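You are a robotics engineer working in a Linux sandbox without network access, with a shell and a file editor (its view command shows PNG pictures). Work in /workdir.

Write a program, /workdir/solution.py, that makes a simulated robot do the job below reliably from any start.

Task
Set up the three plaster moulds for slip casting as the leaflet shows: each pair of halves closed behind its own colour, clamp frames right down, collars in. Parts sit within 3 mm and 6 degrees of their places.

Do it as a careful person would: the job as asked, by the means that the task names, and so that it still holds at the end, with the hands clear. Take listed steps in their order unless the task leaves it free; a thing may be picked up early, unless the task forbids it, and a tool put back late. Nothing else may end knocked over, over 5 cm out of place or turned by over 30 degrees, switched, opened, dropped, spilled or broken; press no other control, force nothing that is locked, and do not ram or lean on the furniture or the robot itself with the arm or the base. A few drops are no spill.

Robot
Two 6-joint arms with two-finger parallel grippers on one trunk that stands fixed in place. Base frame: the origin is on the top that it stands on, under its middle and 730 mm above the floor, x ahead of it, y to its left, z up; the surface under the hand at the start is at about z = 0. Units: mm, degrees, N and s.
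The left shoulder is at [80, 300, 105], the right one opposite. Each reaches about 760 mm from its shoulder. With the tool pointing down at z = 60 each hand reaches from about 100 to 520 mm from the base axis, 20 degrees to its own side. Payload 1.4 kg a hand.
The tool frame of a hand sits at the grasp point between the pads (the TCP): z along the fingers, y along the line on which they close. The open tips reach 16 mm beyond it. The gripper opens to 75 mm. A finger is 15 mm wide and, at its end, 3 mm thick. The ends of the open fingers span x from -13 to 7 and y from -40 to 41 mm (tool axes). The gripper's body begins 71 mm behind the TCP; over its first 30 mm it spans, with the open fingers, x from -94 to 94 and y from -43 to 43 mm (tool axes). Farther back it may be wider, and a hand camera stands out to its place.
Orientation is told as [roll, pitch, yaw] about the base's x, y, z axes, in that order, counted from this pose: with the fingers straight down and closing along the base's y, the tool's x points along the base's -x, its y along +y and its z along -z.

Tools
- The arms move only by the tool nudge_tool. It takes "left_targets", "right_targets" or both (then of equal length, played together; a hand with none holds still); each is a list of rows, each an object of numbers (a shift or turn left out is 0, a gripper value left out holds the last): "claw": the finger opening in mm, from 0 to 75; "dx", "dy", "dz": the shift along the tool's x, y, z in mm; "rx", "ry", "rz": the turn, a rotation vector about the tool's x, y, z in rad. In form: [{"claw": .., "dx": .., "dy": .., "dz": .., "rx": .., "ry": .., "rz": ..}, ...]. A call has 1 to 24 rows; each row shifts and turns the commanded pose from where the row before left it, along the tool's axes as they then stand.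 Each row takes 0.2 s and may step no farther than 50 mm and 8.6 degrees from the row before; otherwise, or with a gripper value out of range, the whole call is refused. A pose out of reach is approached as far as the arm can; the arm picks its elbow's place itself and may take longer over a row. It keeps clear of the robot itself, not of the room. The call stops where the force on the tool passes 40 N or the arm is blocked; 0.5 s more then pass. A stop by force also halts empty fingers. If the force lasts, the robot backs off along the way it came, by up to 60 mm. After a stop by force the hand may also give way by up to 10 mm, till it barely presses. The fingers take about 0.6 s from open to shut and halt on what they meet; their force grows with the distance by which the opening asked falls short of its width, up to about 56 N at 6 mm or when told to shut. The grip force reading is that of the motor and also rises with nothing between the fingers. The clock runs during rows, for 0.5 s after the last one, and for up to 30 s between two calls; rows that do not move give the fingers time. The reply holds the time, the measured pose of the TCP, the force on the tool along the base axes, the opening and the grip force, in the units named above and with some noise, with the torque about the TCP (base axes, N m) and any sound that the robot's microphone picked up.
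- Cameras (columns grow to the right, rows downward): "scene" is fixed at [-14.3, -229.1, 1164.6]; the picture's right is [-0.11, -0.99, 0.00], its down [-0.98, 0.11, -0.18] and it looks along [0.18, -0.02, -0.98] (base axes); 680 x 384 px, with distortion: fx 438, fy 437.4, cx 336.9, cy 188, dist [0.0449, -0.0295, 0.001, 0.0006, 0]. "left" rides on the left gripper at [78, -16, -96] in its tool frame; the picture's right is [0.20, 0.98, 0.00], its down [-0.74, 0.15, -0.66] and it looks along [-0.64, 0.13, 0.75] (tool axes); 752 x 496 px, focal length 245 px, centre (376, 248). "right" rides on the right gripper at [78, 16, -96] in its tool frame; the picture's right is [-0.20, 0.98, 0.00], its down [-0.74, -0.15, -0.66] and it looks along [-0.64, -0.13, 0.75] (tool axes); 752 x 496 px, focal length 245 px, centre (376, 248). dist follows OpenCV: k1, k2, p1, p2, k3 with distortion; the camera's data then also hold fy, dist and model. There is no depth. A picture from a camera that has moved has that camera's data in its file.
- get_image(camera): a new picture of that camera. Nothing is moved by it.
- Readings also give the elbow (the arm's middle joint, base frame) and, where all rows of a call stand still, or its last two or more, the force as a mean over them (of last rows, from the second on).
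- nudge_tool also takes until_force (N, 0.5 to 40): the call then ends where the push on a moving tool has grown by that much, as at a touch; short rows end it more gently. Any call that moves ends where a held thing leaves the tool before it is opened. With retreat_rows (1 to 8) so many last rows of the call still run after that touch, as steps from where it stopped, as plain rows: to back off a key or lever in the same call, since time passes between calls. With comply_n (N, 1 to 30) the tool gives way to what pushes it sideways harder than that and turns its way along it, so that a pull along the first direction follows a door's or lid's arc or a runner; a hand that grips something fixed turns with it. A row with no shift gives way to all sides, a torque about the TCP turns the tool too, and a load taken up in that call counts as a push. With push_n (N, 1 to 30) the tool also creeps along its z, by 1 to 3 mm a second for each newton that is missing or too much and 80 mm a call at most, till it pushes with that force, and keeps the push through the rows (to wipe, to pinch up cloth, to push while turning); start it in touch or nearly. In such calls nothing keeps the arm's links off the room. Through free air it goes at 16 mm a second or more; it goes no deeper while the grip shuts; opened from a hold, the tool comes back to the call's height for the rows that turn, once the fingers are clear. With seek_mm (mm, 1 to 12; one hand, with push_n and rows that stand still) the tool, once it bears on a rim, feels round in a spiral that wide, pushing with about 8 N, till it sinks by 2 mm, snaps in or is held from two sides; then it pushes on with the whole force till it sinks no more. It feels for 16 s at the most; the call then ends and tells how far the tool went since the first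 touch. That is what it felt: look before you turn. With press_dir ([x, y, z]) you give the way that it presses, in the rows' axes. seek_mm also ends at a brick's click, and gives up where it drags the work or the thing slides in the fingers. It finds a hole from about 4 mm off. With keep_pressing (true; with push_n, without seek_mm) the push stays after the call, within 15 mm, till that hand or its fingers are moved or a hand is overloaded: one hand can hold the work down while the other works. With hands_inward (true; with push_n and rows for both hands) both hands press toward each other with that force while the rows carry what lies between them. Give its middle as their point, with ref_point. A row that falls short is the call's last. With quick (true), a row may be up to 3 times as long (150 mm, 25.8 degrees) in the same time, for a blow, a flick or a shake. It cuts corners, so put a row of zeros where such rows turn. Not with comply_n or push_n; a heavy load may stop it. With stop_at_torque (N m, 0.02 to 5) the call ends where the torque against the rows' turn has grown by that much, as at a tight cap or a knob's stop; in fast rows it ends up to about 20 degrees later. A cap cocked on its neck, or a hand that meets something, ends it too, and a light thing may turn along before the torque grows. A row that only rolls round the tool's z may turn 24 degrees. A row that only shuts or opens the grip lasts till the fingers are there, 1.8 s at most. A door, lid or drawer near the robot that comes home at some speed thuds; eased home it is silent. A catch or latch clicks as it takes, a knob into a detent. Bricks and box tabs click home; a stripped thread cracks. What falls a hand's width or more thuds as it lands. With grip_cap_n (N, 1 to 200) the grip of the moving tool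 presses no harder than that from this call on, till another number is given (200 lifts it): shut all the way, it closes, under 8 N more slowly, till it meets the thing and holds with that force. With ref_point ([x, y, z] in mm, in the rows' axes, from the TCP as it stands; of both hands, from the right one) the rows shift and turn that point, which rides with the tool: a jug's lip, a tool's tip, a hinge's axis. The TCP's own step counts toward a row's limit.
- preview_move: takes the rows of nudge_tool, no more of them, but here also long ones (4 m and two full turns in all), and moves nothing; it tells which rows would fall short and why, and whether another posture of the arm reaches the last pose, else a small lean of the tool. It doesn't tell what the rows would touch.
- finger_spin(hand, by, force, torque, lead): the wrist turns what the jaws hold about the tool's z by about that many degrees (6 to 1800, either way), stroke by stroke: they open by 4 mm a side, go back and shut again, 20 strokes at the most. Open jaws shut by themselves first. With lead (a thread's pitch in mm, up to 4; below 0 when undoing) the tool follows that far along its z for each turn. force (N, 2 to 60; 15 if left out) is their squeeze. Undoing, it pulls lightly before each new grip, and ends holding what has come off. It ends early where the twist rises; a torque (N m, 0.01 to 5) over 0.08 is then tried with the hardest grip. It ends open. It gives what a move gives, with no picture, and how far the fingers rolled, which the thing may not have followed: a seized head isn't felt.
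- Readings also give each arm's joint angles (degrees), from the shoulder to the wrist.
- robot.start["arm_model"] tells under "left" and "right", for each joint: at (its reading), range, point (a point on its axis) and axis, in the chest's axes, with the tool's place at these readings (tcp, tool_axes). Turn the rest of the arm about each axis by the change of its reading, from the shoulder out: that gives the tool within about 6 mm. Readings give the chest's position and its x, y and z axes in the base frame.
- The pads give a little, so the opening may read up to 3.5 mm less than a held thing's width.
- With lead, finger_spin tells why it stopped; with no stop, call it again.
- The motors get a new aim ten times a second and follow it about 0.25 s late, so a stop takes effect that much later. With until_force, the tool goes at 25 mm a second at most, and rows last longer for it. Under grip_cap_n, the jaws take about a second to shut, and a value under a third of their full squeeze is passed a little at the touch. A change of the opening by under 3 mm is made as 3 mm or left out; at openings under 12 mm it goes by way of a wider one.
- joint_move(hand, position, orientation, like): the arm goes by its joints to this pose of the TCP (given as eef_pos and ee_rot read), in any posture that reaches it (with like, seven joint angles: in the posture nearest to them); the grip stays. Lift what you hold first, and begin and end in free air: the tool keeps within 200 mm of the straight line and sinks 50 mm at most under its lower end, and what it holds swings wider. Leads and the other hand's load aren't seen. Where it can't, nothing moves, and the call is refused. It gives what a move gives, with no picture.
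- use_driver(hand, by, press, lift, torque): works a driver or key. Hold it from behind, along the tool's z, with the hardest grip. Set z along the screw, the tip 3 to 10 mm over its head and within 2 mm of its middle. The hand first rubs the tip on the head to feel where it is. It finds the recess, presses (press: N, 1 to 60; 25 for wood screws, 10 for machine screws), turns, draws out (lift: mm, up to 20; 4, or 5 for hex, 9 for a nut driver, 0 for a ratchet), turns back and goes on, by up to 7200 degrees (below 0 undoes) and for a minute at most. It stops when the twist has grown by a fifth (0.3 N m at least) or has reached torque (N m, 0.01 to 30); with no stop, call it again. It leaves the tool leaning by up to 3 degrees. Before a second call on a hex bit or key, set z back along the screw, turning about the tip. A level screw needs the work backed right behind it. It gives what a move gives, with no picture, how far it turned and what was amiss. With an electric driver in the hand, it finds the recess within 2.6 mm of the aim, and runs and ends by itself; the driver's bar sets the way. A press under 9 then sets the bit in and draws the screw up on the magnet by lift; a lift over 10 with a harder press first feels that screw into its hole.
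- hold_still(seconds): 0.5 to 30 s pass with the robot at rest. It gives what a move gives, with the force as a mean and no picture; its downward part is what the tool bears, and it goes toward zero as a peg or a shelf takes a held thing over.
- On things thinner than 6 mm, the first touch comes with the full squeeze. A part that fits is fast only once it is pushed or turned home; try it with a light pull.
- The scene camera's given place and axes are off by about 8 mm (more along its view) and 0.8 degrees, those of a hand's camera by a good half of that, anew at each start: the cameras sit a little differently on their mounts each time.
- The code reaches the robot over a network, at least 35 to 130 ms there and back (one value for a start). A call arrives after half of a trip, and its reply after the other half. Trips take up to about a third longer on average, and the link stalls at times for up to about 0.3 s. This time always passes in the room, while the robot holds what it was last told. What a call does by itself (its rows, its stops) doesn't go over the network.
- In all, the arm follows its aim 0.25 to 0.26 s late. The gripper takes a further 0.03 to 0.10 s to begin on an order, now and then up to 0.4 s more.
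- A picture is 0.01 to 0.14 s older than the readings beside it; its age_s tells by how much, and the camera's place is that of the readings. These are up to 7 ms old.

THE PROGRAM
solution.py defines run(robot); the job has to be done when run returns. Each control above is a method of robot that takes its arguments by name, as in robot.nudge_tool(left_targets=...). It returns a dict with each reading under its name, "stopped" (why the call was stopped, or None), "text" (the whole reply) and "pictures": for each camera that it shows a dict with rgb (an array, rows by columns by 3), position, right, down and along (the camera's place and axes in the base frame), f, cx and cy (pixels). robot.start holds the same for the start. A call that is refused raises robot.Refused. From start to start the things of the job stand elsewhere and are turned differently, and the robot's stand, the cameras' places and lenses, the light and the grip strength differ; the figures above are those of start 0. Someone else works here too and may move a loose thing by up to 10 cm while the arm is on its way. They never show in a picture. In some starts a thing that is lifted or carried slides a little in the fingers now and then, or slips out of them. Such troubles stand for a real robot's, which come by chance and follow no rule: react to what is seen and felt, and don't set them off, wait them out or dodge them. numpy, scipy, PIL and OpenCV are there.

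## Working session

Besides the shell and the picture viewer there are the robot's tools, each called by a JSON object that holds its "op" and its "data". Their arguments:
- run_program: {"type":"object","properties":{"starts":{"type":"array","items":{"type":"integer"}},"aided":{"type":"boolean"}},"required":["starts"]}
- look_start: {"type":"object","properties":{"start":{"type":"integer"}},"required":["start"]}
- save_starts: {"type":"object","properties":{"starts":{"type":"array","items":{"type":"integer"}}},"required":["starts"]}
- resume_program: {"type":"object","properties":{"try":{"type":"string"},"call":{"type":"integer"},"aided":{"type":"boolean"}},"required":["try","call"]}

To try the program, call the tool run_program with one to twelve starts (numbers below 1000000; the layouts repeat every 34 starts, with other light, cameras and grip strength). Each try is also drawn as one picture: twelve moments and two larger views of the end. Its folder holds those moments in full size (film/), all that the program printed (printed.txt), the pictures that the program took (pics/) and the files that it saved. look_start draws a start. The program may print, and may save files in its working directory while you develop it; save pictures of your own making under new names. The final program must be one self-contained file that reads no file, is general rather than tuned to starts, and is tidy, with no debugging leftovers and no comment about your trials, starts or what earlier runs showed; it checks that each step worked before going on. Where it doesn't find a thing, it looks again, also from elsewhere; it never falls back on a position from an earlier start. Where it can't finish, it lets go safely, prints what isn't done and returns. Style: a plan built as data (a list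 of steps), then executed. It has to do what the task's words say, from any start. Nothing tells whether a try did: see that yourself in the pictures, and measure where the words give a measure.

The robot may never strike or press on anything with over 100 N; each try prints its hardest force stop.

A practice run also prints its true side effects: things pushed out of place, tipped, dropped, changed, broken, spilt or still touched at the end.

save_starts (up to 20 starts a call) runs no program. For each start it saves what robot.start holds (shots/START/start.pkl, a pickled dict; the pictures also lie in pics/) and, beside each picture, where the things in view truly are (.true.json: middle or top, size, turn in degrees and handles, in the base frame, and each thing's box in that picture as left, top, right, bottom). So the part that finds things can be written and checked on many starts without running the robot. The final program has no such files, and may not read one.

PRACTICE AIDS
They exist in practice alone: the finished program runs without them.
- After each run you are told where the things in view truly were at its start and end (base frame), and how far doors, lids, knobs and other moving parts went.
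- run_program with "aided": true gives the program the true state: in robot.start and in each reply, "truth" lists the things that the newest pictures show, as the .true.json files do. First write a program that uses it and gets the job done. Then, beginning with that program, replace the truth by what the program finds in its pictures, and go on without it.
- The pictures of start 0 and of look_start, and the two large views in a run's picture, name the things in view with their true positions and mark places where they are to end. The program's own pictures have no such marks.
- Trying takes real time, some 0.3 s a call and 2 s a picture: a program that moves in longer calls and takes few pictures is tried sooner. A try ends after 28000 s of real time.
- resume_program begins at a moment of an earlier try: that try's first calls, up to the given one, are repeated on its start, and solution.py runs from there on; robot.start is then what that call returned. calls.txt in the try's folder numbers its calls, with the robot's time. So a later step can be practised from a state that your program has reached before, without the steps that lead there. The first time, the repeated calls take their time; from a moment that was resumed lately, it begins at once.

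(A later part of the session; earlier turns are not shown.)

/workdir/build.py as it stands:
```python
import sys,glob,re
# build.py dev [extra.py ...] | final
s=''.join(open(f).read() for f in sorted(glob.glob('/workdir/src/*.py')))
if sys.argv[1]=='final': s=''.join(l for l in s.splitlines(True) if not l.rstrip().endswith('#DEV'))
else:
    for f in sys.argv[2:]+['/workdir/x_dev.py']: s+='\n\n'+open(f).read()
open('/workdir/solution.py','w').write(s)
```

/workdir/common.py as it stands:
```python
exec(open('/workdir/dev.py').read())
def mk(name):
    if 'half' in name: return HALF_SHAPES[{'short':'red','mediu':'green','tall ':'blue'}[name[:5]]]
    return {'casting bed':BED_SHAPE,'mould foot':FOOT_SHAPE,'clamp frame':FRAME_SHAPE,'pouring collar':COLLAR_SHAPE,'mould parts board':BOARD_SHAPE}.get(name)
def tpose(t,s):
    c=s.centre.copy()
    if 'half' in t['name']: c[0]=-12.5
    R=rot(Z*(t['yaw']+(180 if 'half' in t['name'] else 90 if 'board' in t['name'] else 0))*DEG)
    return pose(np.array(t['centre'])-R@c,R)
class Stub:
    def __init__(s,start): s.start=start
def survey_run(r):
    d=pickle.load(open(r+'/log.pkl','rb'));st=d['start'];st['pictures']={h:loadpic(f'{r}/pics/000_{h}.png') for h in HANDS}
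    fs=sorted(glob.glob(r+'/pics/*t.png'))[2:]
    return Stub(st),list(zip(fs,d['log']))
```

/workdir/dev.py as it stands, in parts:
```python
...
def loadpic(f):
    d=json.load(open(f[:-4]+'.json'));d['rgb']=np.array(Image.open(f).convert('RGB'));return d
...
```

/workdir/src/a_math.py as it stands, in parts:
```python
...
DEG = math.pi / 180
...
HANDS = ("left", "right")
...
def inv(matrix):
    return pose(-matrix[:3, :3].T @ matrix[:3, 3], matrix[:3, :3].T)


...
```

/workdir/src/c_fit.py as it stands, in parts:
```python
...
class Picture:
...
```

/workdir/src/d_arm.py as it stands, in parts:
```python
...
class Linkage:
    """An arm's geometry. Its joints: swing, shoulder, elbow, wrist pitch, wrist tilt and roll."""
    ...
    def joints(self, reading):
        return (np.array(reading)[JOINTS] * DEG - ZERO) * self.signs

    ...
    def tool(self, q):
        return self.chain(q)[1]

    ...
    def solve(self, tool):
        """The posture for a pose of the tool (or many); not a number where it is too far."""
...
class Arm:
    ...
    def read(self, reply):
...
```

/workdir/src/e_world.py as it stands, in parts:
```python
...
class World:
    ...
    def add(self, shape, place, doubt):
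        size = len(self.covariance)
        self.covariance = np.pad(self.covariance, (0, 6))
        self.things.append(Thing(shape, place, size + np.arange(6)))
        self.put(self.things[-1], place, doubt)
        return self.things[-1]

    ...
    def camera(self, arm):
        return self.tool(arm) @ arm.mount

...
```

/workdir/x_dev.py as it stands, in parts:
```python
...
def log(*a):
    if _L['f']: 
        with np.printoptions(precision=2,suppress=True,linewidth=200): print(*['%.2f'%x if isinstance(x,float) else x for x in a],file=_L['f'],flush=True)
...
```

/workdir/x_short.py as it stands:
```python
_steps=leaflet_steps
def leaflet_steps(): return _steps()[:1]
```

```bash
cd /workdir; grep "==" /tmp/f102/log.txt | head -70; sed -n 14,60p /tmp/f102/log.txt; python build.py dev x_short.py
```

```text
== SCENE missing ['collar']
== SCENE missing ['collar']
== DO foot of the blue mould right True 0.30 [ 174. -661.   14.] 10
== RESULT foot of the blue mould [-0.1 -0.1 0.1 0.4 -0.0 0.2]
== SCENE missing ['collar']
== DO foot of the red mould left True 1.40 [178. 160.  18.] 10
== RESULT foot of the red mould [-0.6 0.2 0.5 0.6 0.5 0.0]
== SCENE missing ['collar']
== DO foot of the green mould right True 1.60 [105. -32.  17.] 10
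== RESULT foot of the green mould [-0.6 0.6 -0.4 0.8 -0.1 -0.4]
== SCENE missing ['collar']
== DO left half of the red mould right True 0.00 [ 287. -536.   32.] 0
== RESULT left half of the red mould [-1.3 1.5 0.3 0.1 0.3 -0.8]
== SCENE missing ['collar']
== DO left half of the green mould right True 0.30 [294.  44.  38.] 10
== RESULT left half of the green mould [0.3 0.1 -0.7 -0.0 -0.3 0.0]
== SCENE missing ['collar']
== DO left half of the blue mould right True 0.90 [ 195. -463.   44.] 0
== RESULT left half of the blue mould [0.5 -0.1 -0.4 -0.1 0.3 0.1]
== SCENE missing ['collar']
== DO right half of the green mould right True 0.70 [ 311. -641.   39.] 0
== RESULT right half of the green mould [-0.0 -0.1 -0.2 0.4 -1.2 -0.1]
== SCENE missing ['collar']
== DO right half of the red mould right True 2.00 [196. -36.  33.] 10
== RESULT right half of the red mould [-1.0 1.5 0.8 0.1 0.7 -0.3]
== SCENE missing ['collar']
== DO right half of the blue mould right True 4.10 [261. 141.  44.] 10
== RESULT right half of the blue mould [-0.4 0.5 0.2 0.2 -0.8 0.2]
== SCENE missing ['collar']
== DO frame of the red mould right True 0.30 [ 388. -583.   17.] 10
== RESULT frame of the red mould [-0.9 2.0 0.3 0.2 -0.0 -0.0]
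== SCENE missing ['collar']
== DO frame of the green mould right True 0.80 [ 187. -576.   16.] 10
== RESULT frame of the green mould [-0.6 0.3 -0.9 0.2 0.2 -0.7]
== SCENE missing ['collar']
== DO frame of the blue mould right True 1.30 [ 390. -490.   16.] 20
== RESULT frame of the blue mould [-0.0 -0.2 -0.4 0.2 0.1 -0.3]
== SCENE missing ['collar']
== TROUBLE nothing can be reached
== SCENE missing ['collar']
== TROUBLE nothing can be reached
== SCENE missing ['collar']
== TROUBLE nothing can be reached
== SCENE missing ['collar']
== TROUBLE nothing can be reached
== SCENE missing ['collar']
== TROUBLE nothing can be reached
== SCENE missing ['collar']
== TROUBLE nothing can be reached
== END cpu 167.68
drive ['left', 'right'] 12 32.90 None None [0 0 0] 75.00
drive ['left', 'right'] 7 34.80 None None [0 0 0] 75.00
drive ['left', 'right'] 9 37.10 None None [0 0 0] 75.00
drive ['left', 'right'] 8 39.20 None None [0 0 0] 75.00
drive ['left', 'right'] 9 41.50 None None [0 0 0] 75.00
drive ['left', 'right'] 17 45.40 None None [0 0 0] 75.00
drive ['left', 'right'] 10 47.90 None None [0 0 0] 75.00
drive ['left', 'right'] 8 50.00 None None [0 0 0] 75.00
drive ['left', 'right'] 6 51.70 None None [0 0 0] 75.00
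drive ['left', 'right'] 8 53.80 None None [0 0 0] 75.00
drive ['left', 'right'] 22 58.70 None None [0 0 0] 75.00
drive ['left', 'right'] 10 61.20 None None [0 0 0] 75.00
== SCENE missing ['collar']
== DO foot of the blue mould right True 0.30 [ 174. -661.   14.] 10
travel right [array([ 190., -409.,  200.]), array([ 180., -661.,  120.]), array([ 180., -661.,   97.])]
drive ['right'] 15 64.70 None None [0 0 0] 71.00
look 44 foot:70 board:99 frame:99 green:87
confirm (0.706111716431004, np.float64(0.9040348953854316))
steer [0.0 -0.5 -39.9 0.2 -0.0 0.1] [-0.11  0.53  8.23 -8.59 -0.08 -0.21]
drive ['right'] 7 66.60 None None [0 0 0] 71.00
look 45 foot:71 frame:99 green:80
confirm (0.7179628213557145, np.float64(0.9283025990068369))
aligned [0.3 0.0 -0.1 0.1 -0.0 0.2]
steer [-0.3 0.1 -24.7 0.1 -0.0 0.2] [-0.06  0.87  4.29 -5.09 -0.02 -0.26]
drive ['right'] 6 68.30 None None [0 0 0] 71.00
look 46 foot:71 frame:99 green:98
confirm (0.7126778901351319, np.float64(0.9040096750754985))
aligned [-0.0 -0.1 -0.9 -0.0 0.0 0.3]
drive ['right'] 5 69.80 None None [0 0 0] 54.00
closed 54.00 [0.2 -0.0 -0.9 -0.0 0.0 0.0]
drive ['right'] 7 71.70 None None [0 0 0] 54.00
load [0.65, 0.65] [0.3 0.1 -0.0 -0.0 -0.7 -0.1]
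look 47 frame:99 green:78
travel right [array([ 180., -662.,  120.]), array([ 112., -157.,  120.]), array([ 112., -157.,   69.])]
drive ['right'] 42 81.10 None None [0 0 0] 54.00
load [0.79] [-0.0 -0.0 -0.0 -0.2 0.0 0.1]
look 48 bed:54 board:99 red:93 foot:83 foot:94
steer [0.3 -0.1 -11.9 0.0 -0.1 -0.0] [ 0.13  0.29  2.61 -2.98  0.13  0.11]
drive ['right'] 6 82.80 None None [0 0 0] 54.00
load [0.79] [0.0 0.0 -0.0 -0.0 0.0 -0.0]
look 49 bed:58 board:99 red:94 foot:82
steer [-0.5 0.2 0.2 0.0 0.1 -0.1] [ 0.    0.    0.   -0.02 -0.16  0.11]
drive ['right'] 5 84.30 None None [0 0 0] 54.00
load [0.79] [-0.0 0.0 -0.0 -0.0 -0.0 -0.0]
look 50 bed:58 board:99 red:95 foot:83
aligned [0.4 0.0 0.3 0.0 -0.2 -0.1]
steer [0.8 -0.0 -8.2 0.0 -0.2 -0.1] [-0.03  0.4   1.74 -2.18  0.17  0.09]
```

{"op": "run_program", "data": {"starts": [102,110]}}

```text
start 102: the program ran to its end; ended at 158 s after 108 calls; force stops 0; side effects: none; picture: runs/012_start102/film.png
truly, at the start (base frame, mm): casting bed middle [108.0, -158.0, 17.0], turned 169.0 degrees; mould foot middle [104.0, -34.0, 17.0], turned 43.0 degrees; short mould half middle [285.0, -539.0, 32.0], turned -91.0 degrees; clamp frame middle [184.0, -578.0, 17.0], turned -91.0 degrees; pouring collar middle [385.0, -131.0, 22.0], turned 4.0 degrees; mould foot middle [170.0, -659.0, 18.0], turned 78.0 degrees; tall mould half middle [192.0, -464.0, 44.0], turned -72.0 degrees; tall mould half middle [260.0, 139.0, 44.0], turned 10.0 degrees; clamp frame middle [386.0, -492.0, 17.0], turned -91.0 degrees; pouring collar middle [394.0, 23.0, 22.0], turned -91.0 degrees; mould foot middle [178.0, 159.0, 19.0], turned 15.0 degrees; medium mould half middle [308.0, -645.0, 38.0], turned 33.0 degrees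; medium mould half middle [294.0, 43.0, 38.0], turned -91.0 degrees; clamp frame middle [384.0, -587.0, 17.0], turned -91.0 degrees; pouring collar middle [377.0, 111.0, 22.0], turned -68.0 degrees; mould parts board middle [290.0, -250.0, 5.0], turned -91.0 degrees
truly, at the end (base frame, mm): casting bed middle [108.0, -158.0, 17.0], turned 169.0 degrees; mould foot middle [104.0, -34.0, 17.0], turned 43.0 degrees; short mould half middle [196.0, -37.0, 32.0], turned -105.0 degrees; short mould half middle [285.0, -539.0, 32.0], turned -91.0 degrees; clamp frame middle [184.0, -578.0, 17.0], turned -91.0 degrees; mould foot middle [170.0, -659.0, 18.0], turned 78.0 degrees; tall mould half middle [192.0, -464.0, 44.0], turned -72.0 degrees; tall mould half middle [260.0, 139.0, 44.0], turned 10.0 degrees; clamp frame middle [386.0, -492.0, 17.0], turned -91.0 degrees; mould foot middle [178.0, 159.0, 19.0], turned 15.0 degrees; medium mould half middle [308.0, -645.0, 38.0], turned 33.0 degrees; medium mould half middle [294.0, 43.0, 38.0], turned -91.0 degrees; clamp frame middle [384.0, -587.0, 17.0], turned -91.0 degrees; pouring collar middle [377.0, 111.0, 22.0], turned -68.0 degrees; mould parts board middle [290.0, -250.0, 5.0], turned -91.0 degrees; mould leaflet middle [577.0, -245.0, 133.0], turned -89.0 degrees
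CRASH

start 110: the program ran to its end; ended at 197 s after 153 calls; force stops 0; side effects: none; picture: runs/012_start110/film.png
truly, at the start (base frame, mm): casting bed middle [230.0, 2.0, 18.0], turned 171.0 degrees; mould foot middle [-9.0, 137.0, 12.0], turned 5.0 degrees; short mould half middle [227.0, 255.0, 32.0], turned 153.0 degrees; clamp frame middle [205.0, -280.0, 17.0], turned -90.0 degrees; pouring collar middle [419.0, 153.0, 22.0], turned -34.0 degrees; mould foot middle [205.0, -138.0, 21.0], turned 117.0 degrees; tall mould half middle [305.0, -176.0, 44.0], turned 90.0 degrees; tall mould half middle [305.0, 401.0, 44.0], turned -90.0 degrees; clamp frame middle [405.0, -190.0, 17.0], turned -90.0 degrees; pouring collar middle [420.0, 327.0, 22.0], turned 170.0 degrees; mould foot middle [120.0, 433.0, 17.0], turned -137.0 degrees; medium mould half middle [305.0, -256.0, 38.0], turned -134.0 degrees; medium mould half middle [305.0, 343.0, 38.0], turned -90.0 degrees; clamp frame middle [427.0, -289.0, 17.0], turned -143.0 degrees; pouring collar middle [405.0, 400.0, 22.0], turned -90.0 degrees; mould parts board middle [305.0, 50.0, 5.0], turned -90.0 degrees
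truly, at the end (base frame, mm): casting bed middle [231.0, 2.0, 18.0], turned 171.0 degrees; mould foot middle [-9.0, 137.0, 12.0], turned 5.0 degrees; short mould half middle [227.0, 255.0, 32.0], turned 153.0 degrees; short mould half middle [212.0, -367.0, 29.0], turned -129.0 degrees; clamp frame middle [205.0, -280.0, 17.0], turned -90.0 degrees; pouring collar middle [419.0, 153.0, 22.0], turned -34.0 degrees; mould foot middle [232.0, 3.0, 35.0], turned 171.0 degrees; tall mould half middle [305.0, -176.0, 44.0], turned 90.0 degrees; tall mould half middle [305.0, 401.0, 44.0], turned -90.0 degrees; clamp frame middle [405.0, -190.0, 17.0], turned -90.0 degrees; pouring collar middle [420.0, 327.0, 22.0], turned 170.0 degrees; mould foot middle [119.0, 433.0, 17.0], turned -137.0 degrees; medium mould half middle [305.0, -256.0, 38.0], turned -134.0 degrees; medium mould half middle [305.0, 343.0, 38.0], turned -90.0 degrees; clamp frame middle [427.0, -289.0, 17.0], turned -143.0 degrees; pouring collar middle [405.0, 400.0, 22.0], turned -90.0 degrees
CRASH
```

```bash
cd /workdir; tail -n +14 runs/012_start110/log.txt | cut -c1-170 | head -230
```

```text
== DO foot of the green mould left True 0.00 [  2. 138.  12.] 0
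travel left [array([195., 409., 199.]), array([  5., 155., 120.]), array([  5., 155.,  90.])]
drive ['left'] 18 68.60 None None [-0.  0.  1.] 71.00
look 22 foot:89 bed:81 board:60 red:31 foot:75 foot:26
confirm (0.899068680171832, np.float64(1.3064705946829827))
steer [4.6 3.6 -42.2 1.8 -1.0 -2.2] [ 0.55  2.83  7.85 -8.89 -0.82  2.68]
drive ['left'] 8 70.50 None None [-1.  0.  2.] 71.00
look 23 foot:88 bed:66 board:52 foot:56 foot:24
confirm (0.888952039653286, np.float64(1.2672917944884388))
aligned [0.9 -0.7 -2.2 -1.1 -0.2 -0.5]
steer [0.9 -0.7 -25.3 -1.1 -0.2 -0.5] [ 0.    0.92  5.45 -7.45 -0.26  0.53]
drive ['left'] 6 71.60 None None [-1. -0.  1.] 71.00
look 24 foot:88 bed:65 board:53 foot:57 foot:19
confirm (0.8842262877270727, np.float64(1.275739150852412))
steer [1.0 -0.1 -26.4 -0.8 -0.3 -0.2] [-0.11  1.08  5.56 -7.48 -0.36  0.09]
drive ['left'] 6 73.60 None None [-2.  0.  1.] 71.00
look 25 foot:90 bed:65 board:54 foot:56 foot:21
steer [0.9 -0.1 -27.2 -0.9 -0.3 0.2] [-0.21  1.08  5.76 -7.72 -0.4  -0.36]
drive ['left'] 6 75.60 None None [-1.  1.  0.] 71.00
look 26 foot:89 bed:64 board:52 foot:57 foot:21
steer [0.8 -0.3 -26.6 -1.0 -0.4 0.2] [-0.27  1.02  5.69 -7.61 -0.43 -0.45]
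drive ['left'] 6 77.60 None None [ 0. -1.  1.] 71.00
look 27 foot:88 bed:65 board:55 foot:57 foot:21
aligned [0.5 -0.0 -26.1 -1.1 -0.3 -0.7]
== TROUBLE the fingers don't get down beside the foot
drive ['left'] 4 79.30 None None [-0. -1.  2.] 75.00
drive ['left'] 6 81.00 None None [-1.  0. -2.] 75.00
== DO foot of the blue mould right True 0.00 [ 216. -138.   20.] 0
travel left [array([ 10., 146., 129.]), array([190., 409., 200.]), array([190., 409., 200.])]
drive ['left'] 16 84.60 None None [ 0.  2. -2.] 75.00
travel right [array([ 195., -407.,  198.]), array([ 210., -147.,  120.]), array([ 210., -147.,  100.])]
drive ['right'] 27 91.30 None None [ 0. -1.  1.] 71.00
look 28 foot:91 bed:78 board:93 blue:90 frame:93
confirm (0.9133681860710184, np.float64(1.2738625262035757))
steer [3.8 -1.3 -36.4 -0.7 -0.9 1.9] [ 0.27  1.72  7.06 -8.71  1.19 -1.51]
drive ['right'] 6 93.30 None None [-0.  1.  1.] 71.00
look 29 foot:91 bed:76 board:94 blue:84
confirm (0.9153044369454987, np.float64(1.3434313351550216))
steer [2.9 -0.6 0.8 -0.3 -0.7 1.6] [ 0.    0.    0.   -0.02  0.71 -1.48]
drive ['right'] 5 95.20 None None [2. 0. 1.] 71.00
look 30 foot:90 bed:75 board:99 blue:84
steer [3.1 -0.5 1.1 -0.3 -0.8 1.5] [ 0.    0.    0.   -0.07  0.73 -1.52]
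drive ['right'] 5 97.00 None None [-0. -1.  0.] 71.00
look 31 foot:91 bed:76 board:97 blue:84
steer [3.1 -0.5 1.1 -0.2 -0.8 1.5] [ 0.    0.    0.   -0.08  0.74 -1.47]
drive ['right'] 5 98.80 None None [0. 0. 0.] 71.00
look 32 foot:91 bed:75 board:95 blue:83
aligned [3.1 -0.4 1.2 -0.2 -0.8 1.5]
steer [3.2 -0.4 -21.8 -0.2 -0.8 1.5] [ 0.12  1.53  3.92 -5.72  0.79 -1.4 ]
drive ['right'] 6 100.80 None None [0. 0. 0.] 71.00
look 33 foot:89 bed:78 board:80 blue:78
confirm (0.8936473571680277, np.float64(1.2632354439426938))
steer [2.7 -0.7 -1.6 -0.3 -0.7 1.4] [ 0.    0.59  0.   -0.21  0.69 -1.28]
drive ['right'] 5 102.70 None None [ 0. -0.  1.] 71.00
look 34 foot:85 bed:76 board:85 blue:79
steer [2.4 -1.0 0.6 -0.1 -0.8 1.4] [ 0.    0.    0.    0.08  0.66 -1.32]
drive ['right'] 5 104.40 None None [0. 0. 1.] 71.00
look 35 foot:88 bed:77 board:78 blue:77
steer [2.8 -0.3 1.4 0.0 -0.8 1.3] [ 0.    0.    0.   -0.1   0.67 -1.25]
drive ['right'] 5 106.20 None None [ 0. -0.  1.] 71.00
look 36 foot:87 bed:78 board:79 blue:77
aligned [2.4 -1.0 1.6 -0.1 -0.8 1.3]
drive ['right'] 5 108.60 None None [-0. -1.  3.] 55.40
closed 55.40 [-2.0 0.0 1.6 -0.0 -0.4 0.0]
drive ['right'] 7 110.60 None None [ 0. -1. -2.] 55.40
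load [0.83] [0.1 -0.3 0.0 0.6 0.3 -0.5]
look 37 bed:73 board:95 blue:86
travel right [array([237.,  -4.,  68.])]
drive ['right'] 11 113.80 None None [-0. -3. -2.] 55.40
load [0.9] [0.0 0.1 -0.3 0.1 0.0 0.0]
look 38 bed:89 board:95 red:84 green:95
steer [1.4 -0.8 -14.9 -0.5 0.1 2.4] [-0.19  0.76  2.41 -2.7   0.18 -2.59]
drive ['right'] 6 115.80 None None [0. 1. 1.] 55.40
load [0.9] [0.0 -0.0 0.0 -0.0 -0.0 0.0]
look 39 bed:91 board:96 red:84
steer [2.0 0.7 -0.1 -0.1 -0.1 1.5] [ 0.    0.    0.   -0.04  0.53 -1.52]
drive ['right'] 4 117.50 None None [-0. -1.  0.] 55.40
load [0.9] [0.0 0.0 -0.1 0.0 -0.0 0.1]
look 40 bed:91 board:96 red:85
steer [1.8 -0.3 0.0 -0.2 -0.1 0.1] [ 0.    0.    0.   -0.05  0.54 -0.09]
drive ['right'] 5 119.30 None None [-1. -1. -0.] 55.40
load [0.9] [0.0 0.0 0.0 0.0 -0.0 0.0]
look 41 bed:91 board:95 red:83
steer [1.9 -0.2 0.2 -0.1 -0.1 0.1] [ 0.    0.    0.   -0.08  0.53 -0.1 ]
drive ['right'] 5 121.10 None None [ 0. -1. -0.] 55.40
load [0.9] [-0.0 -0.0 -0.0 -0.0 0.0 0.0]
look 42 bed:90 board:96 red:85
steer [1.9 -0.1 0.4 -0.1 -0.1 0.1] [ 0.    0.    0.   -0.1   0.53 -0.1 ]
drive ['right'] 5 122.90 None None [ 0. -0.  1.] 55.40
load [0.9] [-0.0 -0.0 0.0 -0.0 -0.0 -0.0]
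look 43 bed:90 board:95 red:84
aligned [2.0 0.1 0.6 -0.1 -0.1 0.1]
steer [2.0 0.1 -7.9 -0.1 -0.1 0.1] [ 0.    1.49  0.   -0.59  0.49 -0.09]
drive ['right'] 6 125.00 None None [-2. -1.  4.] 55.40
load [0.89] [-0.0 0.0 0.0 -0.0 0.0 0.0]
look 44 bed:91 board:94 red:83
pressed 2 [1.7 -0.1 -2.8 0.2 -0.2 0.0]
steer [1.7 -0.1 3.7 0.2 -0.2 0.0] [ 0.   -0.54  0.    0.08  0.5  -0.06]
drive ['right'] 5 126.80 None None [ 0.  1. -1.] 55.40
load [0.89] [-0.0 -0.0 0.0 0.0 0.0 0.0]
look 45 bed:91 board:94 red:84
steer [1.4 -0.6 3.5 0.1 -0.1 0.1] [ 0.   -0.54  0.    0.18  0.48 -0.08]
drive ['right'] 5 128.60 None None [ 0.  1. -0.] 55.40
load [0.89] [-0.0 0.0 0.0 -0.0 0.0 -0.0]
look 46 bed:91 board:95 red:84
steer [1.7 0.1 3.6 0.3 -0.2 0.0] [ 0.   -0.55  0.    0.01  0.46 -0.03]
drive ['right'] 5 130.40 None None [1. 2. 1.] 55.40
load [0.9] [-0.0 -0.0 0.0 -0.0 0.0 -0.0]
look 47 bed:91 board:95 red:82
steer [1.8 0.3 3.6 0.4 -0.2 -0.0] [ 0.   -0.55  0.   -0.05  0.46 -0.02]
drive ['right'] 5 132.20 None None [ 0.  2. -1.] 55.40
load [0.9] [-0.0 0.0 0.0 -0.0 -0.0 -0.0]
look 48 bed:91 board:94 red:81
steer [1.9 0.6 3.7 0.4 -0.2 -0.0] [ 0.   -0.56  0.   -0.1   0.45  0.01]
drive ['right'] 5 134.00 None None [ 0.  1. -2.] 55.40
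load [0.9] [-0.0 -0.0 0.0 -0.0 0.0 -0.0]
look 49 bed:91 board:96 red:83
aligned [2.1 1.0 3.6 0.5 -0.2 -0.0]
steer [2.1 1.0 -4.9 0.5 -0.2 -0.0] [ 0.    0.92  0.   -0.65  0.42  0.06]
drive ['right'] 6 136.00 None None [-2. -2.  4.] 55.40
load [0.9] [0.0 0.0 -0.0 -0.1 -0.0 -0.0]
look 50 bed:91 board:95 red:82
pressed 2 [2.0 0.9 -2.7 0.6 -0.3 -0.1]
steer [1.0 1.1 3.8 0.6 -0.3 -0.1] [ 0.   -0.65  0.   -0.16  0.16  0.12]
drive ['right'] 5 137.80 None None [ 2.  1. -1.] 55.40
load [0.9] [0.0 0.0 -0.0 -0.1 0.1 -0.0]
look 51 bed:91 board:97 red:82
steer [0.9 1.1 3.5 0.6 -0.2 -0.1] [ 0.   -0.57  0.   -0.13  0.11  0.12]
drive ['right'] 5 139.60 None None [ 1.  2. -2.] 55.40
load [0.9] [0.0 0.0 0.0 -0.0 -0.0 -0.0]
look 52 bed:91 board:96 red:82
steer [0.9 1.2 3.5 0.7 -0.2 -0.1] [ 0.   -0.57  0.   -0.13  0.11  0.13]
drive ['right'] 5 141.30 None None [ 1.  1. -1.] 55.40
load [0.9] [0.0 0.0 -0.0 -0.0 0.0 0.0]
look 53 bed:91 board:94 red:83
steer [0.8 1.0 3.4 0.7 -0.1 -0.1] [ 0.   -0.57  0.   -0.11  0.1   0.13]
drive ['right'] 5 143.10 None None [ 0.  1. -0.] 55.40
load [0.9] [-0.0 -0.0 0.0 -0.0 -0.0 0.0]
look 54 bed:91 board:95 red:83
steer [0.8 1.0 3.4 0.6 -0.1 -0.1] [ 0.   -0.57  0.   -0.11  0.1   0.14]
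drive ['right'] 5 144.90 None None [-0.  2. -1.] 55.40
load [0.89] [0.0 0.0 0.0 0.0 -0.0 -0.0]
look 55 bed:91 board:96 red:84
aligned [0.8 1.0 3.3 0.6 -0.2 -0.2]
steer [0.8 1.0 -5.2 0.6 -0.2 -0.2] [ 0.    0.91  0.   -0.56  0.06  0.15]
drive ['right'] 6 146.90 None None [-2. -2.  3.] 55.40
load [0.9] [0.0 -0.0 -0.0 0.0 0.1 0.1]
look 56 bed:91 board:95 red:84
pressed 2 [0.7 0.7 -2.8 0.5 -0.1 -0.1]
steer [2.6 0.4 3.7 0.5 -0.1 -0.1] [ 0.   -0.52  0.   -0.14  0.68  0.12]
drive ['right'] 5 148.70 None None [ 2.  2. -0.] 55.40
load [0.9] [0.0 -0.0 -0.0 0.0 -0.0 0.0]
look 57 bed:91 board:95 red:84
steer [2.4 0.3 3.6 0.4 -0.1 -0.2] [ 0.   -0.51  0.   -0.12  0.63  0.22]
drive ['right'] 5 150.50 None None [ 1.  2. -1.] 55.40
load [0.9] [0.0 -0.0 -0.0 0.0 0.0 0.0]
look 58 bed:91 board:96 red:83
steer [2.4 0.0 3.5 0.4 -0.0 -0.2] [ 0.   -0.51  0.   -0.07  0.64  0.2 ]
drive ['right'] 5 152.30 None None [ 1.  3. -1.] 55.40
load [0.9] [-0.0 0.0 -0.0 0.0 -0.0 0.0]
look 59 bed:91 board:95 red:84
steer [2.3 -0.2 3.5 0.3 0.0 -0.2] [ 0.   -0.51  0.   -0.02  0.65  0.23]
drive ['right'] 5 154.10 None None [1. 2. 0.] 55.40
load [0.9] [0.0 -0.0 -0.0 0.0 0.0 0.0]
look 60 bed:91 board:94 red:87
steer [2.2 -0.5 3.5 0.2 0.1 -0.2] [ 0.   -0.5   0.    0.05  0.65  0.23]
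drive ['right'] 5 155.90 None None [ 1.  2. -1.] 55.40
load [0.89] [-0.0 -0.0 0.0 0.0 -0.0 0.0]
look 61 bed:91 board:95 red:85
aligned [2.2 -0.6 3.4 0.2 0.1 -0.3]
steer [2.2 -0.6 -5.1 0.2 0.1 -0.3] [ 0.    0.98  0.   -0.4   0.62  0.26]
drive ['right'] 6 157.90 None None [-1. -2.  3.] 55.40
load [0.9] [-0.0 -0.0 0.0 0.0 -0.0 0.0]
look 62 bed:91 board:94 red:85
pressed 2 [1.9 -1.2 -2.6 0.1 0.0 -0.3]
steer [0.8 -2.0 3.9 0.1 0.0 -0.3] [ 0.   -0.65  0.    0.43  0.46  0.28]
drive ['right'] 5 159.70 None None [ 1.  1. -1.] 55.40
load [0.89] [0.0 -0.0 -0.0 -0.0 0.0 0.0]
look 63 bed:91 board:94 red:86
steer [1.0 -1.4 3.7 0.2 0.0 -0.3] [ 0.   -0.58  0.    0.34  0.44  0.28]
drive ['right'] 5 161.50 None None [ 0.  3. -1.] 55.40
load [0.9] [-0.0 -0.0 0.0 -0.0 -0.0 -0.0]
look 64 bed:91 board:96 red:84
steer [1.5 -0.1 3.6 0.5 -0.1 -0.3] [ 0.   -0.56  0.    0.01  0.43  0.29]
drive ['right'] 5 163.30 None None [ 0.  2. -1.] 55.40
load [0.9] [-0.0 -0.0 0.0 -0.0 0.0 -0.0]
look 65 bed:91 board:96 red:84
steer [1.7 0.2 3.6 0.6 -0.1 -0.3] [ 0.   -0.56  0.   -0.07  0.42  0.32]
drive ['right'] 5 165.10 None None [ 1.  2. -0.] 55.40
load [0.9] [0.0 -0.0 0.0 0.0 0.0 -0.0]
look 66 bed:91 board:96 red:83
steer [1.8 0.6 3.6 0.6 -0.2 -0.3] [ 0.   -0.56  0.   -0.14  0.42  0.33]
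drive ['right'] 5 167.00 None None [ 1.  2. -0.] 55.40
load [0.9] [0.0 -0.0 -0.0 0.0 -0.0 0.0]
look 67 bed:91 board:96 red:83
aligned [1.8 0.6 3.4 0.6 -0.2 -0.3]
steer [1.8 0.6 -5.1 0.6 -0.2 -0.3] [ 0.    0.96  0.   -0.59  0.37  0.3 ]
drive ['right'] 6 169.00 None None [-2. -1.  3.] 55.40
load [0.9] [0.0 0.0 -0.0 -0.0 0.0 0.0]
look 68 bed:91 board:97 red:84
pressed 2 [1.6 0.1 -2.8 0.5 -0.1 -0.3]
steer [1.9 2.1 3.7 0.5 -0.1 -0.3] [ 0.   -0.61  0.   -0.46  0.26  0.29]
drive ['right'] 5 170.90 None None [ 2.  2. -1.] 55.40
load [0.89] [0.1 0.0 -0.1 -0.0 0.0 0.0]
look 69 bed:91 board:95 red:82
steer [1.4 1.3 3.5 0.3 0.0 -0.3] [ 0.   -0.55  0.   -0.22  0.23  0.28]
drive ['right'] 5 172.70 None None [ 1.  2. -1.] 55.40
load [0.89] [-0.0 -0.0 0.0 0.0 -0.0 -0.0]
look 70 bed:91 board:94 red:83
steer [1.1 0.4 3.5 0.1 0.1 -0.3] [ 0.   -0.54  0.   -0.02  0.24  0.28]
drive ['right'] 5 174.50 None None [ 1.  2. -1.] 55.40
load [0.9] [-0.0 -0.0 -0.0 0.0 -0.0 0.0]
look 71 bed:91 board:94 red:84
steer [1.1 0.4 3.5 0.1 0.1 -0.3] [ 0.   -0.54  0.   -0.03  0.25  0.28]
drive ['right'] 5 176.30 None None [ 1.  1. -2.] 55.40
load [0.9] [-0.0 -0.0 0.0 0.0 0.0 0.0]
look 72 bed:91 board:95 red:82
steer [1.1 0.3 3.4 0.1 0.1 -0.3] [ 0.   -0.54  0.   -0.05  0.25  0.27]
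drive ['right'] 5 178.20 None None [ 1.  2. -1.] 55.40
load [0.89] [-0.0 -0.0 0.0 0.0 -0.0 0.0]
look 73 bed:91 board:94 red:82
aligned [1.1 0.3 3.3 0.0 0.1 -0.3]
steer [1.1 0.4 -5.2 0.0 0.1 -0.3] [ 0.    0.95  0.   -0.47  0.21  0.28]
drive ['right'] 6 180.20 None None [-1. -2.  3.] 55.40
load [0.89] [-0.1 -0.0 0.1 0.0 -0.0 0.1]
look 74 bed:91 board:94 red:84
pressed 2 [0.6 -1.1 -2.5 -0.2 0.1 -0.3]
drive ['right'] 4 182.00 None None [-0. -1. -0.] 71.40
drive ['right'] 7 184.00 None None [-0. -1. -2.] 71.40
look 75 foot:86 bed:92 board:96 red:85 foot:64
```

```bash
cd /workdir; sed -n 34,56p runs/012_start110/calls.txt | cut -c1-330; tail -12 runs/012_start110/log.txt;  tail -8 runs/012_start102/log.txt; cat x_ctl.py | head -50
```

```text
34 34.5 s nudge_tool
35 68.6 s nudge_tool
36 68.7 s get_image
37 70.5 s nudge_tool
38 70.5 s get_image
39 71.6 s nudge_tool
40 71.6 s get_image
41 73.6 s nudge_tool
42 73.7 s get_image
43 75.6 s nudge_tool
44 75.7 s get_image
45 77.6 s nudge_tool
46 77.7 s get_image
47 79.3 s nudge_tool
48 81.0 s nudge_tool
49 84.6 s nudge_tool
50 90.1 s nudge_tool
51 91.3 s nudge_tool
52 91.4 s get_image
53 93.3 s nudge_tool
54 93.4 s get_image
55 95.2 s nudge_tool
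56 95.2 s get_image
    stopped = drive({self.arm: path}, **options)
  File "solution.py", line 692, in drive
    reply = robot.nudge_tool(**{f"{arm.hand}_targets": own[first:first + 24] for arm, own in rows.items()},
                             **options)
           ~~~~~~~~~~~~^^
Refused: row 1 steps farther than a row can; nothing moved

== END cpu 57.18
           ~~~~~~~~~~~~^^
Refused: row 1 steps farther than a row can; nothing moved

== END cpu 58.82
import pickle
def run(robot):
    arms=[Arm(robot,h) for h in HANDS];ctl=[]
    def post(arm,sw,r,z,lean,roll):
        side=1 if arm.hand=='left' else -1
        R=turns(2,side*sw*DEG)@turns(1,-lean*DEG)@TOOL_DOWN
        q=arm.linkage.solve(pose(arm.linkage.base+turns(2,side*sw*DEG)@[r,0,z],R));q[5]=side*roll*DEG
        return q
    def raw(offs,tag):
        kw={};info={}
        for a in arms:
            aims=np.vstack([a.aim,a.aim+np.array(offs)*DEG]);tools=a.linkage.tool(aims)
            kw[a.hand+'_targets']=[dict(zip(("dx","dy","dz","rx","ry","rz"),map(float,offset(np.eye(4),inv(s)@t)))) for s,t in zip(tools,tools[1:])]
            a.aim=aims[-1];info[a]=(aims,a.q)
        o=robot.nudge_tool(**kw)
        for a in arms:
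            a.read(o);ctl.append(dict(tag=tag,hand=a.hand,aims=info[a][0],q0=info[a][1],q=a.q,clock=o['clock']))
    rng=np.random.default_rng(1);Z6=np.zeros(6);B=np.array([.4,1.0,.95,.6,.65,.6])
    drive({a:[post(a,-20,330,140,0,20)] for a in arms},rest=5)
    for s in(1,-1):
        raw([s*np.array([2.5,2.5,-2.5,2.5,2.5,2.5])],'step')
        for k in range(3): raw([Z6],'wait')
    for name,amps in [('dA',np.linspace(1.7,0.8,8)),('dB',np.linspace(2.5,0.9,12)),('dC',np.ones(8)*1.3),('dD',np.repeat(np.linspace(1.8,0.7,7),2))]:
        for k in range(10):
            d=rng.normal(size=6)*(0.3 if k%3 else 1.0)*np.array([1,.7,.7,1,1,1])*(1 if k%2 else -1)
            sg=(-1.0)**(np.arange(len(amps))//(2 if name=='dD' else 1))
            raw([d+a*s*B*[1,1,-1,1,1,1] for a,s in zip(amps,sg)]+[d],name)
    for name,back,hold,ramp,wait in [('sA',1.2,2,1,4),('sB',1.2,2,3,4),('sC',2.2,2,2,5)]:
        for k in range(10):
            d=rng.normal(size=6)*0.3;off=(2*B+back*np.array([.5,.5,1,1,1,1]))*[1,-1,-1,1,1,1]
            raw([d+off]*hold+[d+off*(1-(i+1)/ramp) for i in range(ramp)]+[d]*wait,name)
    for k in range(12): raw([np.array([-1,1,1,-1,-1,-1])*0.15]*3,'inc')
    pickle.dump(dict(ctl=ctl,start={k:v for k,v in robot.start.items() if k!='pictures'}),open('log.pkl','wb'))
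```

```bash
cd /workdir; cat runs/012_start110/pics/030_right.json | head -c 900; echo; ls runs/012_start110/pics | head -8; cat > t_creep.py <<'EOF'
exec(open('/workdir/common.py').read())
r='runs/012_start110';d=pickle.load(open(r+'/log.pkl','rb'));st=d['start'];fs=sorted(glob.glob(r+'/pics/*t.png'))[2:]
L={h:Linkage(st['arm_model'][h],np.array(st['chest position'])) for h in HANDS};seen=set()
for v in d['views']:
    if v['n'] in seen or v['n']>45: continue
    seen.add(v['n']);h=v['hand'];p=Picture(loadpic(fs[v['n']]));p0=Picture(loadpic(f'{r}/pics/000_{h}.png'))
    nom=inv(L[h].tool(L[h].joints(st[f'{h}_joint angles'])))@p0.camera
    if v['n']>15: print(v['n'],h,(L[h].solve(p.camera@inv(nom))-v['q'])/DEG,v['q']/DEG)
EOF
python t_creep.py; tail -n +14 runs/012_start102/log.txt | cut -c1-150 | head -60
```

```text
{"position": [96.2, -240.8, 274.3], "right": [-0.5472, 0.8357, 0.0475], "down": [0.5013, 0.2817, 0.8181], "along": [0.6703, 0.4715, -0.5731], "f": 244.6, "cx": 376.0, "cy": 248.0, "age_s": 0.024}
000_left.json
000_left.png
000_right.json
000_right.png
000_scene.json
000_scene.png
002_left.json
002_left.png
16 left [-0.03 -0.28  0.14  0.12 -0.12 -0.05] [-44.9  -22.73 104.08  84.39  -0.14  -0.06]
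17 right [ 0.16  0.02 -0.06  0.   -0.04  0.04] [ 44.65 -22.97 104.33  84.46   0.15   0.17]
18 left [-0.27 -0.32  0.13  0.22 -0.18 -0.24] [-90.66 -21.56 105.46  85.47  -0.44  -0.56]
19 right [ 0.11  0.1  -0.05 -0.05 -0.11  0.05] [ 90.46 -21.48 105.04  85.23   0.33   0.47]
20 left [ 0.25 -0.03 -0.08  0.15  0.09  0.15] [ -43.69  -10.46   93.38   86.45   -0.51 -107.65]
21 right [ 0.05  0.04 -0.06 -0.05  0.15  0.16] [ 43.56 -10.74  93.57  86.     1.81 107.17]
22 left [-0.06 -0.06 -0.13  0.19  0.07 -0.01] [ -92.91  -27.3   132.9    76.22    1.49 -100.73]
23 left [-0.09 -0.09 -0.02  0.08 -0.02 -0.04] [-92.39 -23.43 139.71  68.32   0.72 -98.59]
24 left [ 0.01 -0.02 -0.    0.12  0.01 -0.02] [-92.45 -23.49 139.71  68.11   0.7  -98.31]
25 left [ 0.01  0.05 -0.03  0.03  0.02  0.01] [-92.44 -23.42 139.46  68.44   0.65 -97.95]
26 left [-0.05 -0.04 -0.05  0.13  0.03 -0.04] [-92.38 -23.3  139.56  68.27   0.64 -97.88]
27 left [ 0.03 -0.02 -0.01  0.09  0.03  0.04] [-92.52 -23.29 139.65  68.27   0.57 -98.9 ]
28 right [ 0.14  0.03 -0.01  0.03  0.01  0.08] [ 55.49  -5.66 116.57  71.8   -1.37 -61.02]
29 right [ 0.13  0.01  0.    0.03 -0.03  0.03] [ 55.72  -3.63 123.47  63.13  -0.98 -60.99]
30 right [ 0.12 -0.01  0.01  0.01 -0.02  0.08] [ 55.77  -3.63 123.53  63.1   -1.01 -61.02]
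31 right [ 0.12  0.01  0.02 -0.02 -0.04  0.03] [ 55.76  -3.61 123.53  63.11  -0.99 -60.97]
32 right [ 0.09 -0.01  0.02  0.   -0.04  0.05] [ 55.79  -3.61 123.55  63.11  -0.99 -61.01]
33 right [ 0.13 -0.   -0.07  0.09 -0.06  0.09] [ 55.78  -2.01 127.19  57.6   -0.97 -60.92]
34 right [ 0.19  0.03  0.02 -0.01 -0.05  0.12] [ 55.86  -1.54 127.32  57.2   -0.89 -60.92]
35 right [ 0.21  0.08 -0.03  0.01 -0.04  0.12] [ 55.74  -1.51 127.47  57.13  -0.93 -60.94]
36 right [ 0.14  0.05  0.01  0.03 -0.03  0.08] [ 55.88  -1.51 127.49  56.88  -0.95 -60.92]
37 right [ 0.22  0.05  0.02  0.02 -0.01  0.12] [ 55.52  -3.51 123.12  63.19  -0.97 -60.5 ]
38 right [ 0.1  -0.05  0.14  0.01  0.07 -0.  ] [  66.04   16.5    97.94   68.41   -1.08 -102.91]
39 right [ 0.12 -0.02  0.    0.12  0.06  0.02] [  65.81   17.2   100.51   65.52   -1.07 -103.83]
40 right [ 0.12  0.01 -0.01  0.12  0.    0.04] [  65.82   17.23  100.52   65.51   -0.98 -105.33]
41 right [0.13 0.02 0.   0.1  0.03 0.04] [  65.82   17.23  100.53   65.52   -1.01 -105.33]
42 right [ 0.12 -0.    0.02  0.08  0.03  0.02] [  65.83   17.27  100.53   65.52   -1.01 -105.32]
43 right [ 0.11 -0.01  0.01  0.1   0.02  0.02] [  65.83   17.29  100.56   65.51   -0.99 -105.33]
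44 right [ 0.13 -0.01  0.08  0.02  0.08  0.07] [  65.88   17.83  100.59   65.27   -0.98 -105.4 ]
45 right [ 0.08 -0.04  0.01  0.09  0.01 -0.01] [  65.86   17.65  100.69   65.1    -1.01 -105.41]
== DO foot of the blue mould left True 0.80 [176. 161.  18.] 10
travel left [array([194., 407., 197.]), array([174., 179., 120.]), array([174., 179.,  96.])]
drive ['left'] 31 74.20 None None [-0. -1.  1.] 71.00
look 22 foot:88 bed:84 board:92 blue:83 green:83 red:75
confirm (0.8868995501992459, np.float64(1.1592904155778943))
steer [5.5 -5.0 -37.8 1.2 -1.6 -0.9] [-1.15  2.16  8.19 -9.96 -1.91  0.26]
drive ['left'] 6 76.40 None None [2. 2. 1.] 71.00
look 23 foot:91 bed:83 board:88 blue:83 green:78 red:79
confirm (0.918844685500767, np.float64(1.3715210916385554))
steer [4.3 -0.9 3.5 -0.5 -1.6 -0.2] [ 0.    0.    0.   -0.59 -1.22  0.39]
drive ['left'] 5 78.40 None None [0. 1. 0.] 71.00
look 24 foot:90 bed:82 board:90 blue:83 green:78 red:77
steer [3.6 1.5 3.2 0.1 -1.4 -0.5] [ 0.    0.    0.    0.02 -1.33  0.67]
drive ['left'] 5 80.40 None None [ 0.  0. -0.] 71.00
look 25 foot:92 bed:82 board:89 blue:83 green:77 red:78
steer [3.5 1.4 3.5 -0.1 -1.4 -0.5] [ 0.    0.    0.    0.   -1.3   0.61]
drive ['left'] 5 82.30 None None [ 0. -0.  0.] 71.00
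look 26 foot:92 bed:82 board:93 blue:79 green:75 red:78
aligned [3.3 1.7 3.6 -0.0 -1.4 -0.6]
steer [4.8 -3.3 -18.8 -0.0 -1.4 -0.6] [-0.21  1.58  4.2  -6.36 -1.16  0.63]
drive ['left'] 6 83.90 None None [1. 0. 2.] 71.00
look 27 foot:89 bed:84 board:89 blue:80 green:78 red:82
confirm (0.896247903531537, np.float64(1.3123786113794282))
steer [3.4 -0.4 -6.0 0.6 -1.2 -0.8] [ 0.    3.19  0.   -1.31 -0.98  0.8 ]
drive ['left'] 5 85.30 None None [ 0. -0.  2.] 71.00
look 28 foot:87 bed:82 board:90 blue:79 green:76 red:81
steer [3.4 0.2 -5.8 0.7 -1.1 -0.8] [ 0.    3.07  0.   -1.15 -1.05  0.78]
drive ['left'] 5 87.40 None None [0. 2. 1.] 71.00
look 29 foot:90 bed:83 board:87 blue:81 green:77 red:84
steer [3.3 0.5 -5.8 0.9 -1.2 -1.1] [ 0.    3.03  0.   -1.02 -1.06  1.09]
drive ['left'] 5 89.40 None None [-0. -0.  2.] 71.00
look 30 foot:90 bed:82 board:87 blue:79 green:76 red:83
aligned [3.0 1.3 -5.8 1.1 -1.1 -1.2]
== TROUBLE the fingers don't get down beside the foot
drive ['left'] 4 91.30 None None [-1.  0.  0.] 75.10
drive ['left'] 6 93.20 None None [-1.  1. -1.] 75.10
== DO foot of the blue mould left True 0.80 [176. 162.  19.] 10
travel left [array([171., 170., 120.]), array([174., 180., 120.]), array([174., 180.,  95.])]
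drive ['left'] 9 97.80 None None [-0.  0.  2.] 71.00
look 31 foot:92 bed:83 board:92 blue:83 green:79 red:74
confirm (0.9210152598848088, np.float64(1.080177522883924))
steer [5.8 -3.6 -40.3 2.0 -1.3 -1.2] [-0.71  2.64  8.4  -9.81 -1.78  1.02]
drive ['left'] 7 100.10 None None [0. 0. 2.] 71.00
look 32 foot:90 bed:82 board:87 blue:84 green:79 red:78
confirm (0.900644163593827, np.float64(1.3303866480841964))
steer [4.0 1.9 -4.5 2.6 -1.1 -1.2] [ 0.    2.41  0.   -0.3  -1.47  1.6 ]
drive ['left'] 5 102.10 None None [ 1. -0.  1.] 71.00
look 33 foot:91 bed:83 board:89 blue:84 green:79 red:77
steer [4.5 2.9 -1.8 1.9 -1.5 -1.2] [ 0.    0.    0.    0.5  -1.71  1.81]
drive ['left'] 5 104.10 None None [1. 1. 1.] 71.00
look 34 foot:91 bed:83 board:88 blue:83 green:78 red:78
steer [5.6 -0.5 -0.9 1.1 -1.7 -1.2] [ 0.    0.    0.   -0.33 -1.61  1.75]
drive ['left'] 5 106.10 None None [0. 0. 0.] 71.00
look 35 foot:92 bed:82 board:92 blue:84 green:78 red:80
aligned [5.3 0.1 -0.9 1.2 -1.6 -1.0]
steer [6.8 -4.8 -23.3 1.2 -1.6 -1.0] [-0.46  3.47  4.51 -7.59 -1.78  0.99]
drive ['left'] 7 107.80 None None [-0.  0.  2.] 71.00
look 36 foot:89 bed:82 board:86 blue:81 green:75 red:85
confirm (0.893392479367325, np.float64(1.3007742520314538))
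steer [5.6 -2.5 -9.2 1.5 -1.6 -1.2] [ 0.    5.06  0.   -2.5  -1.35  1.3 ]
```

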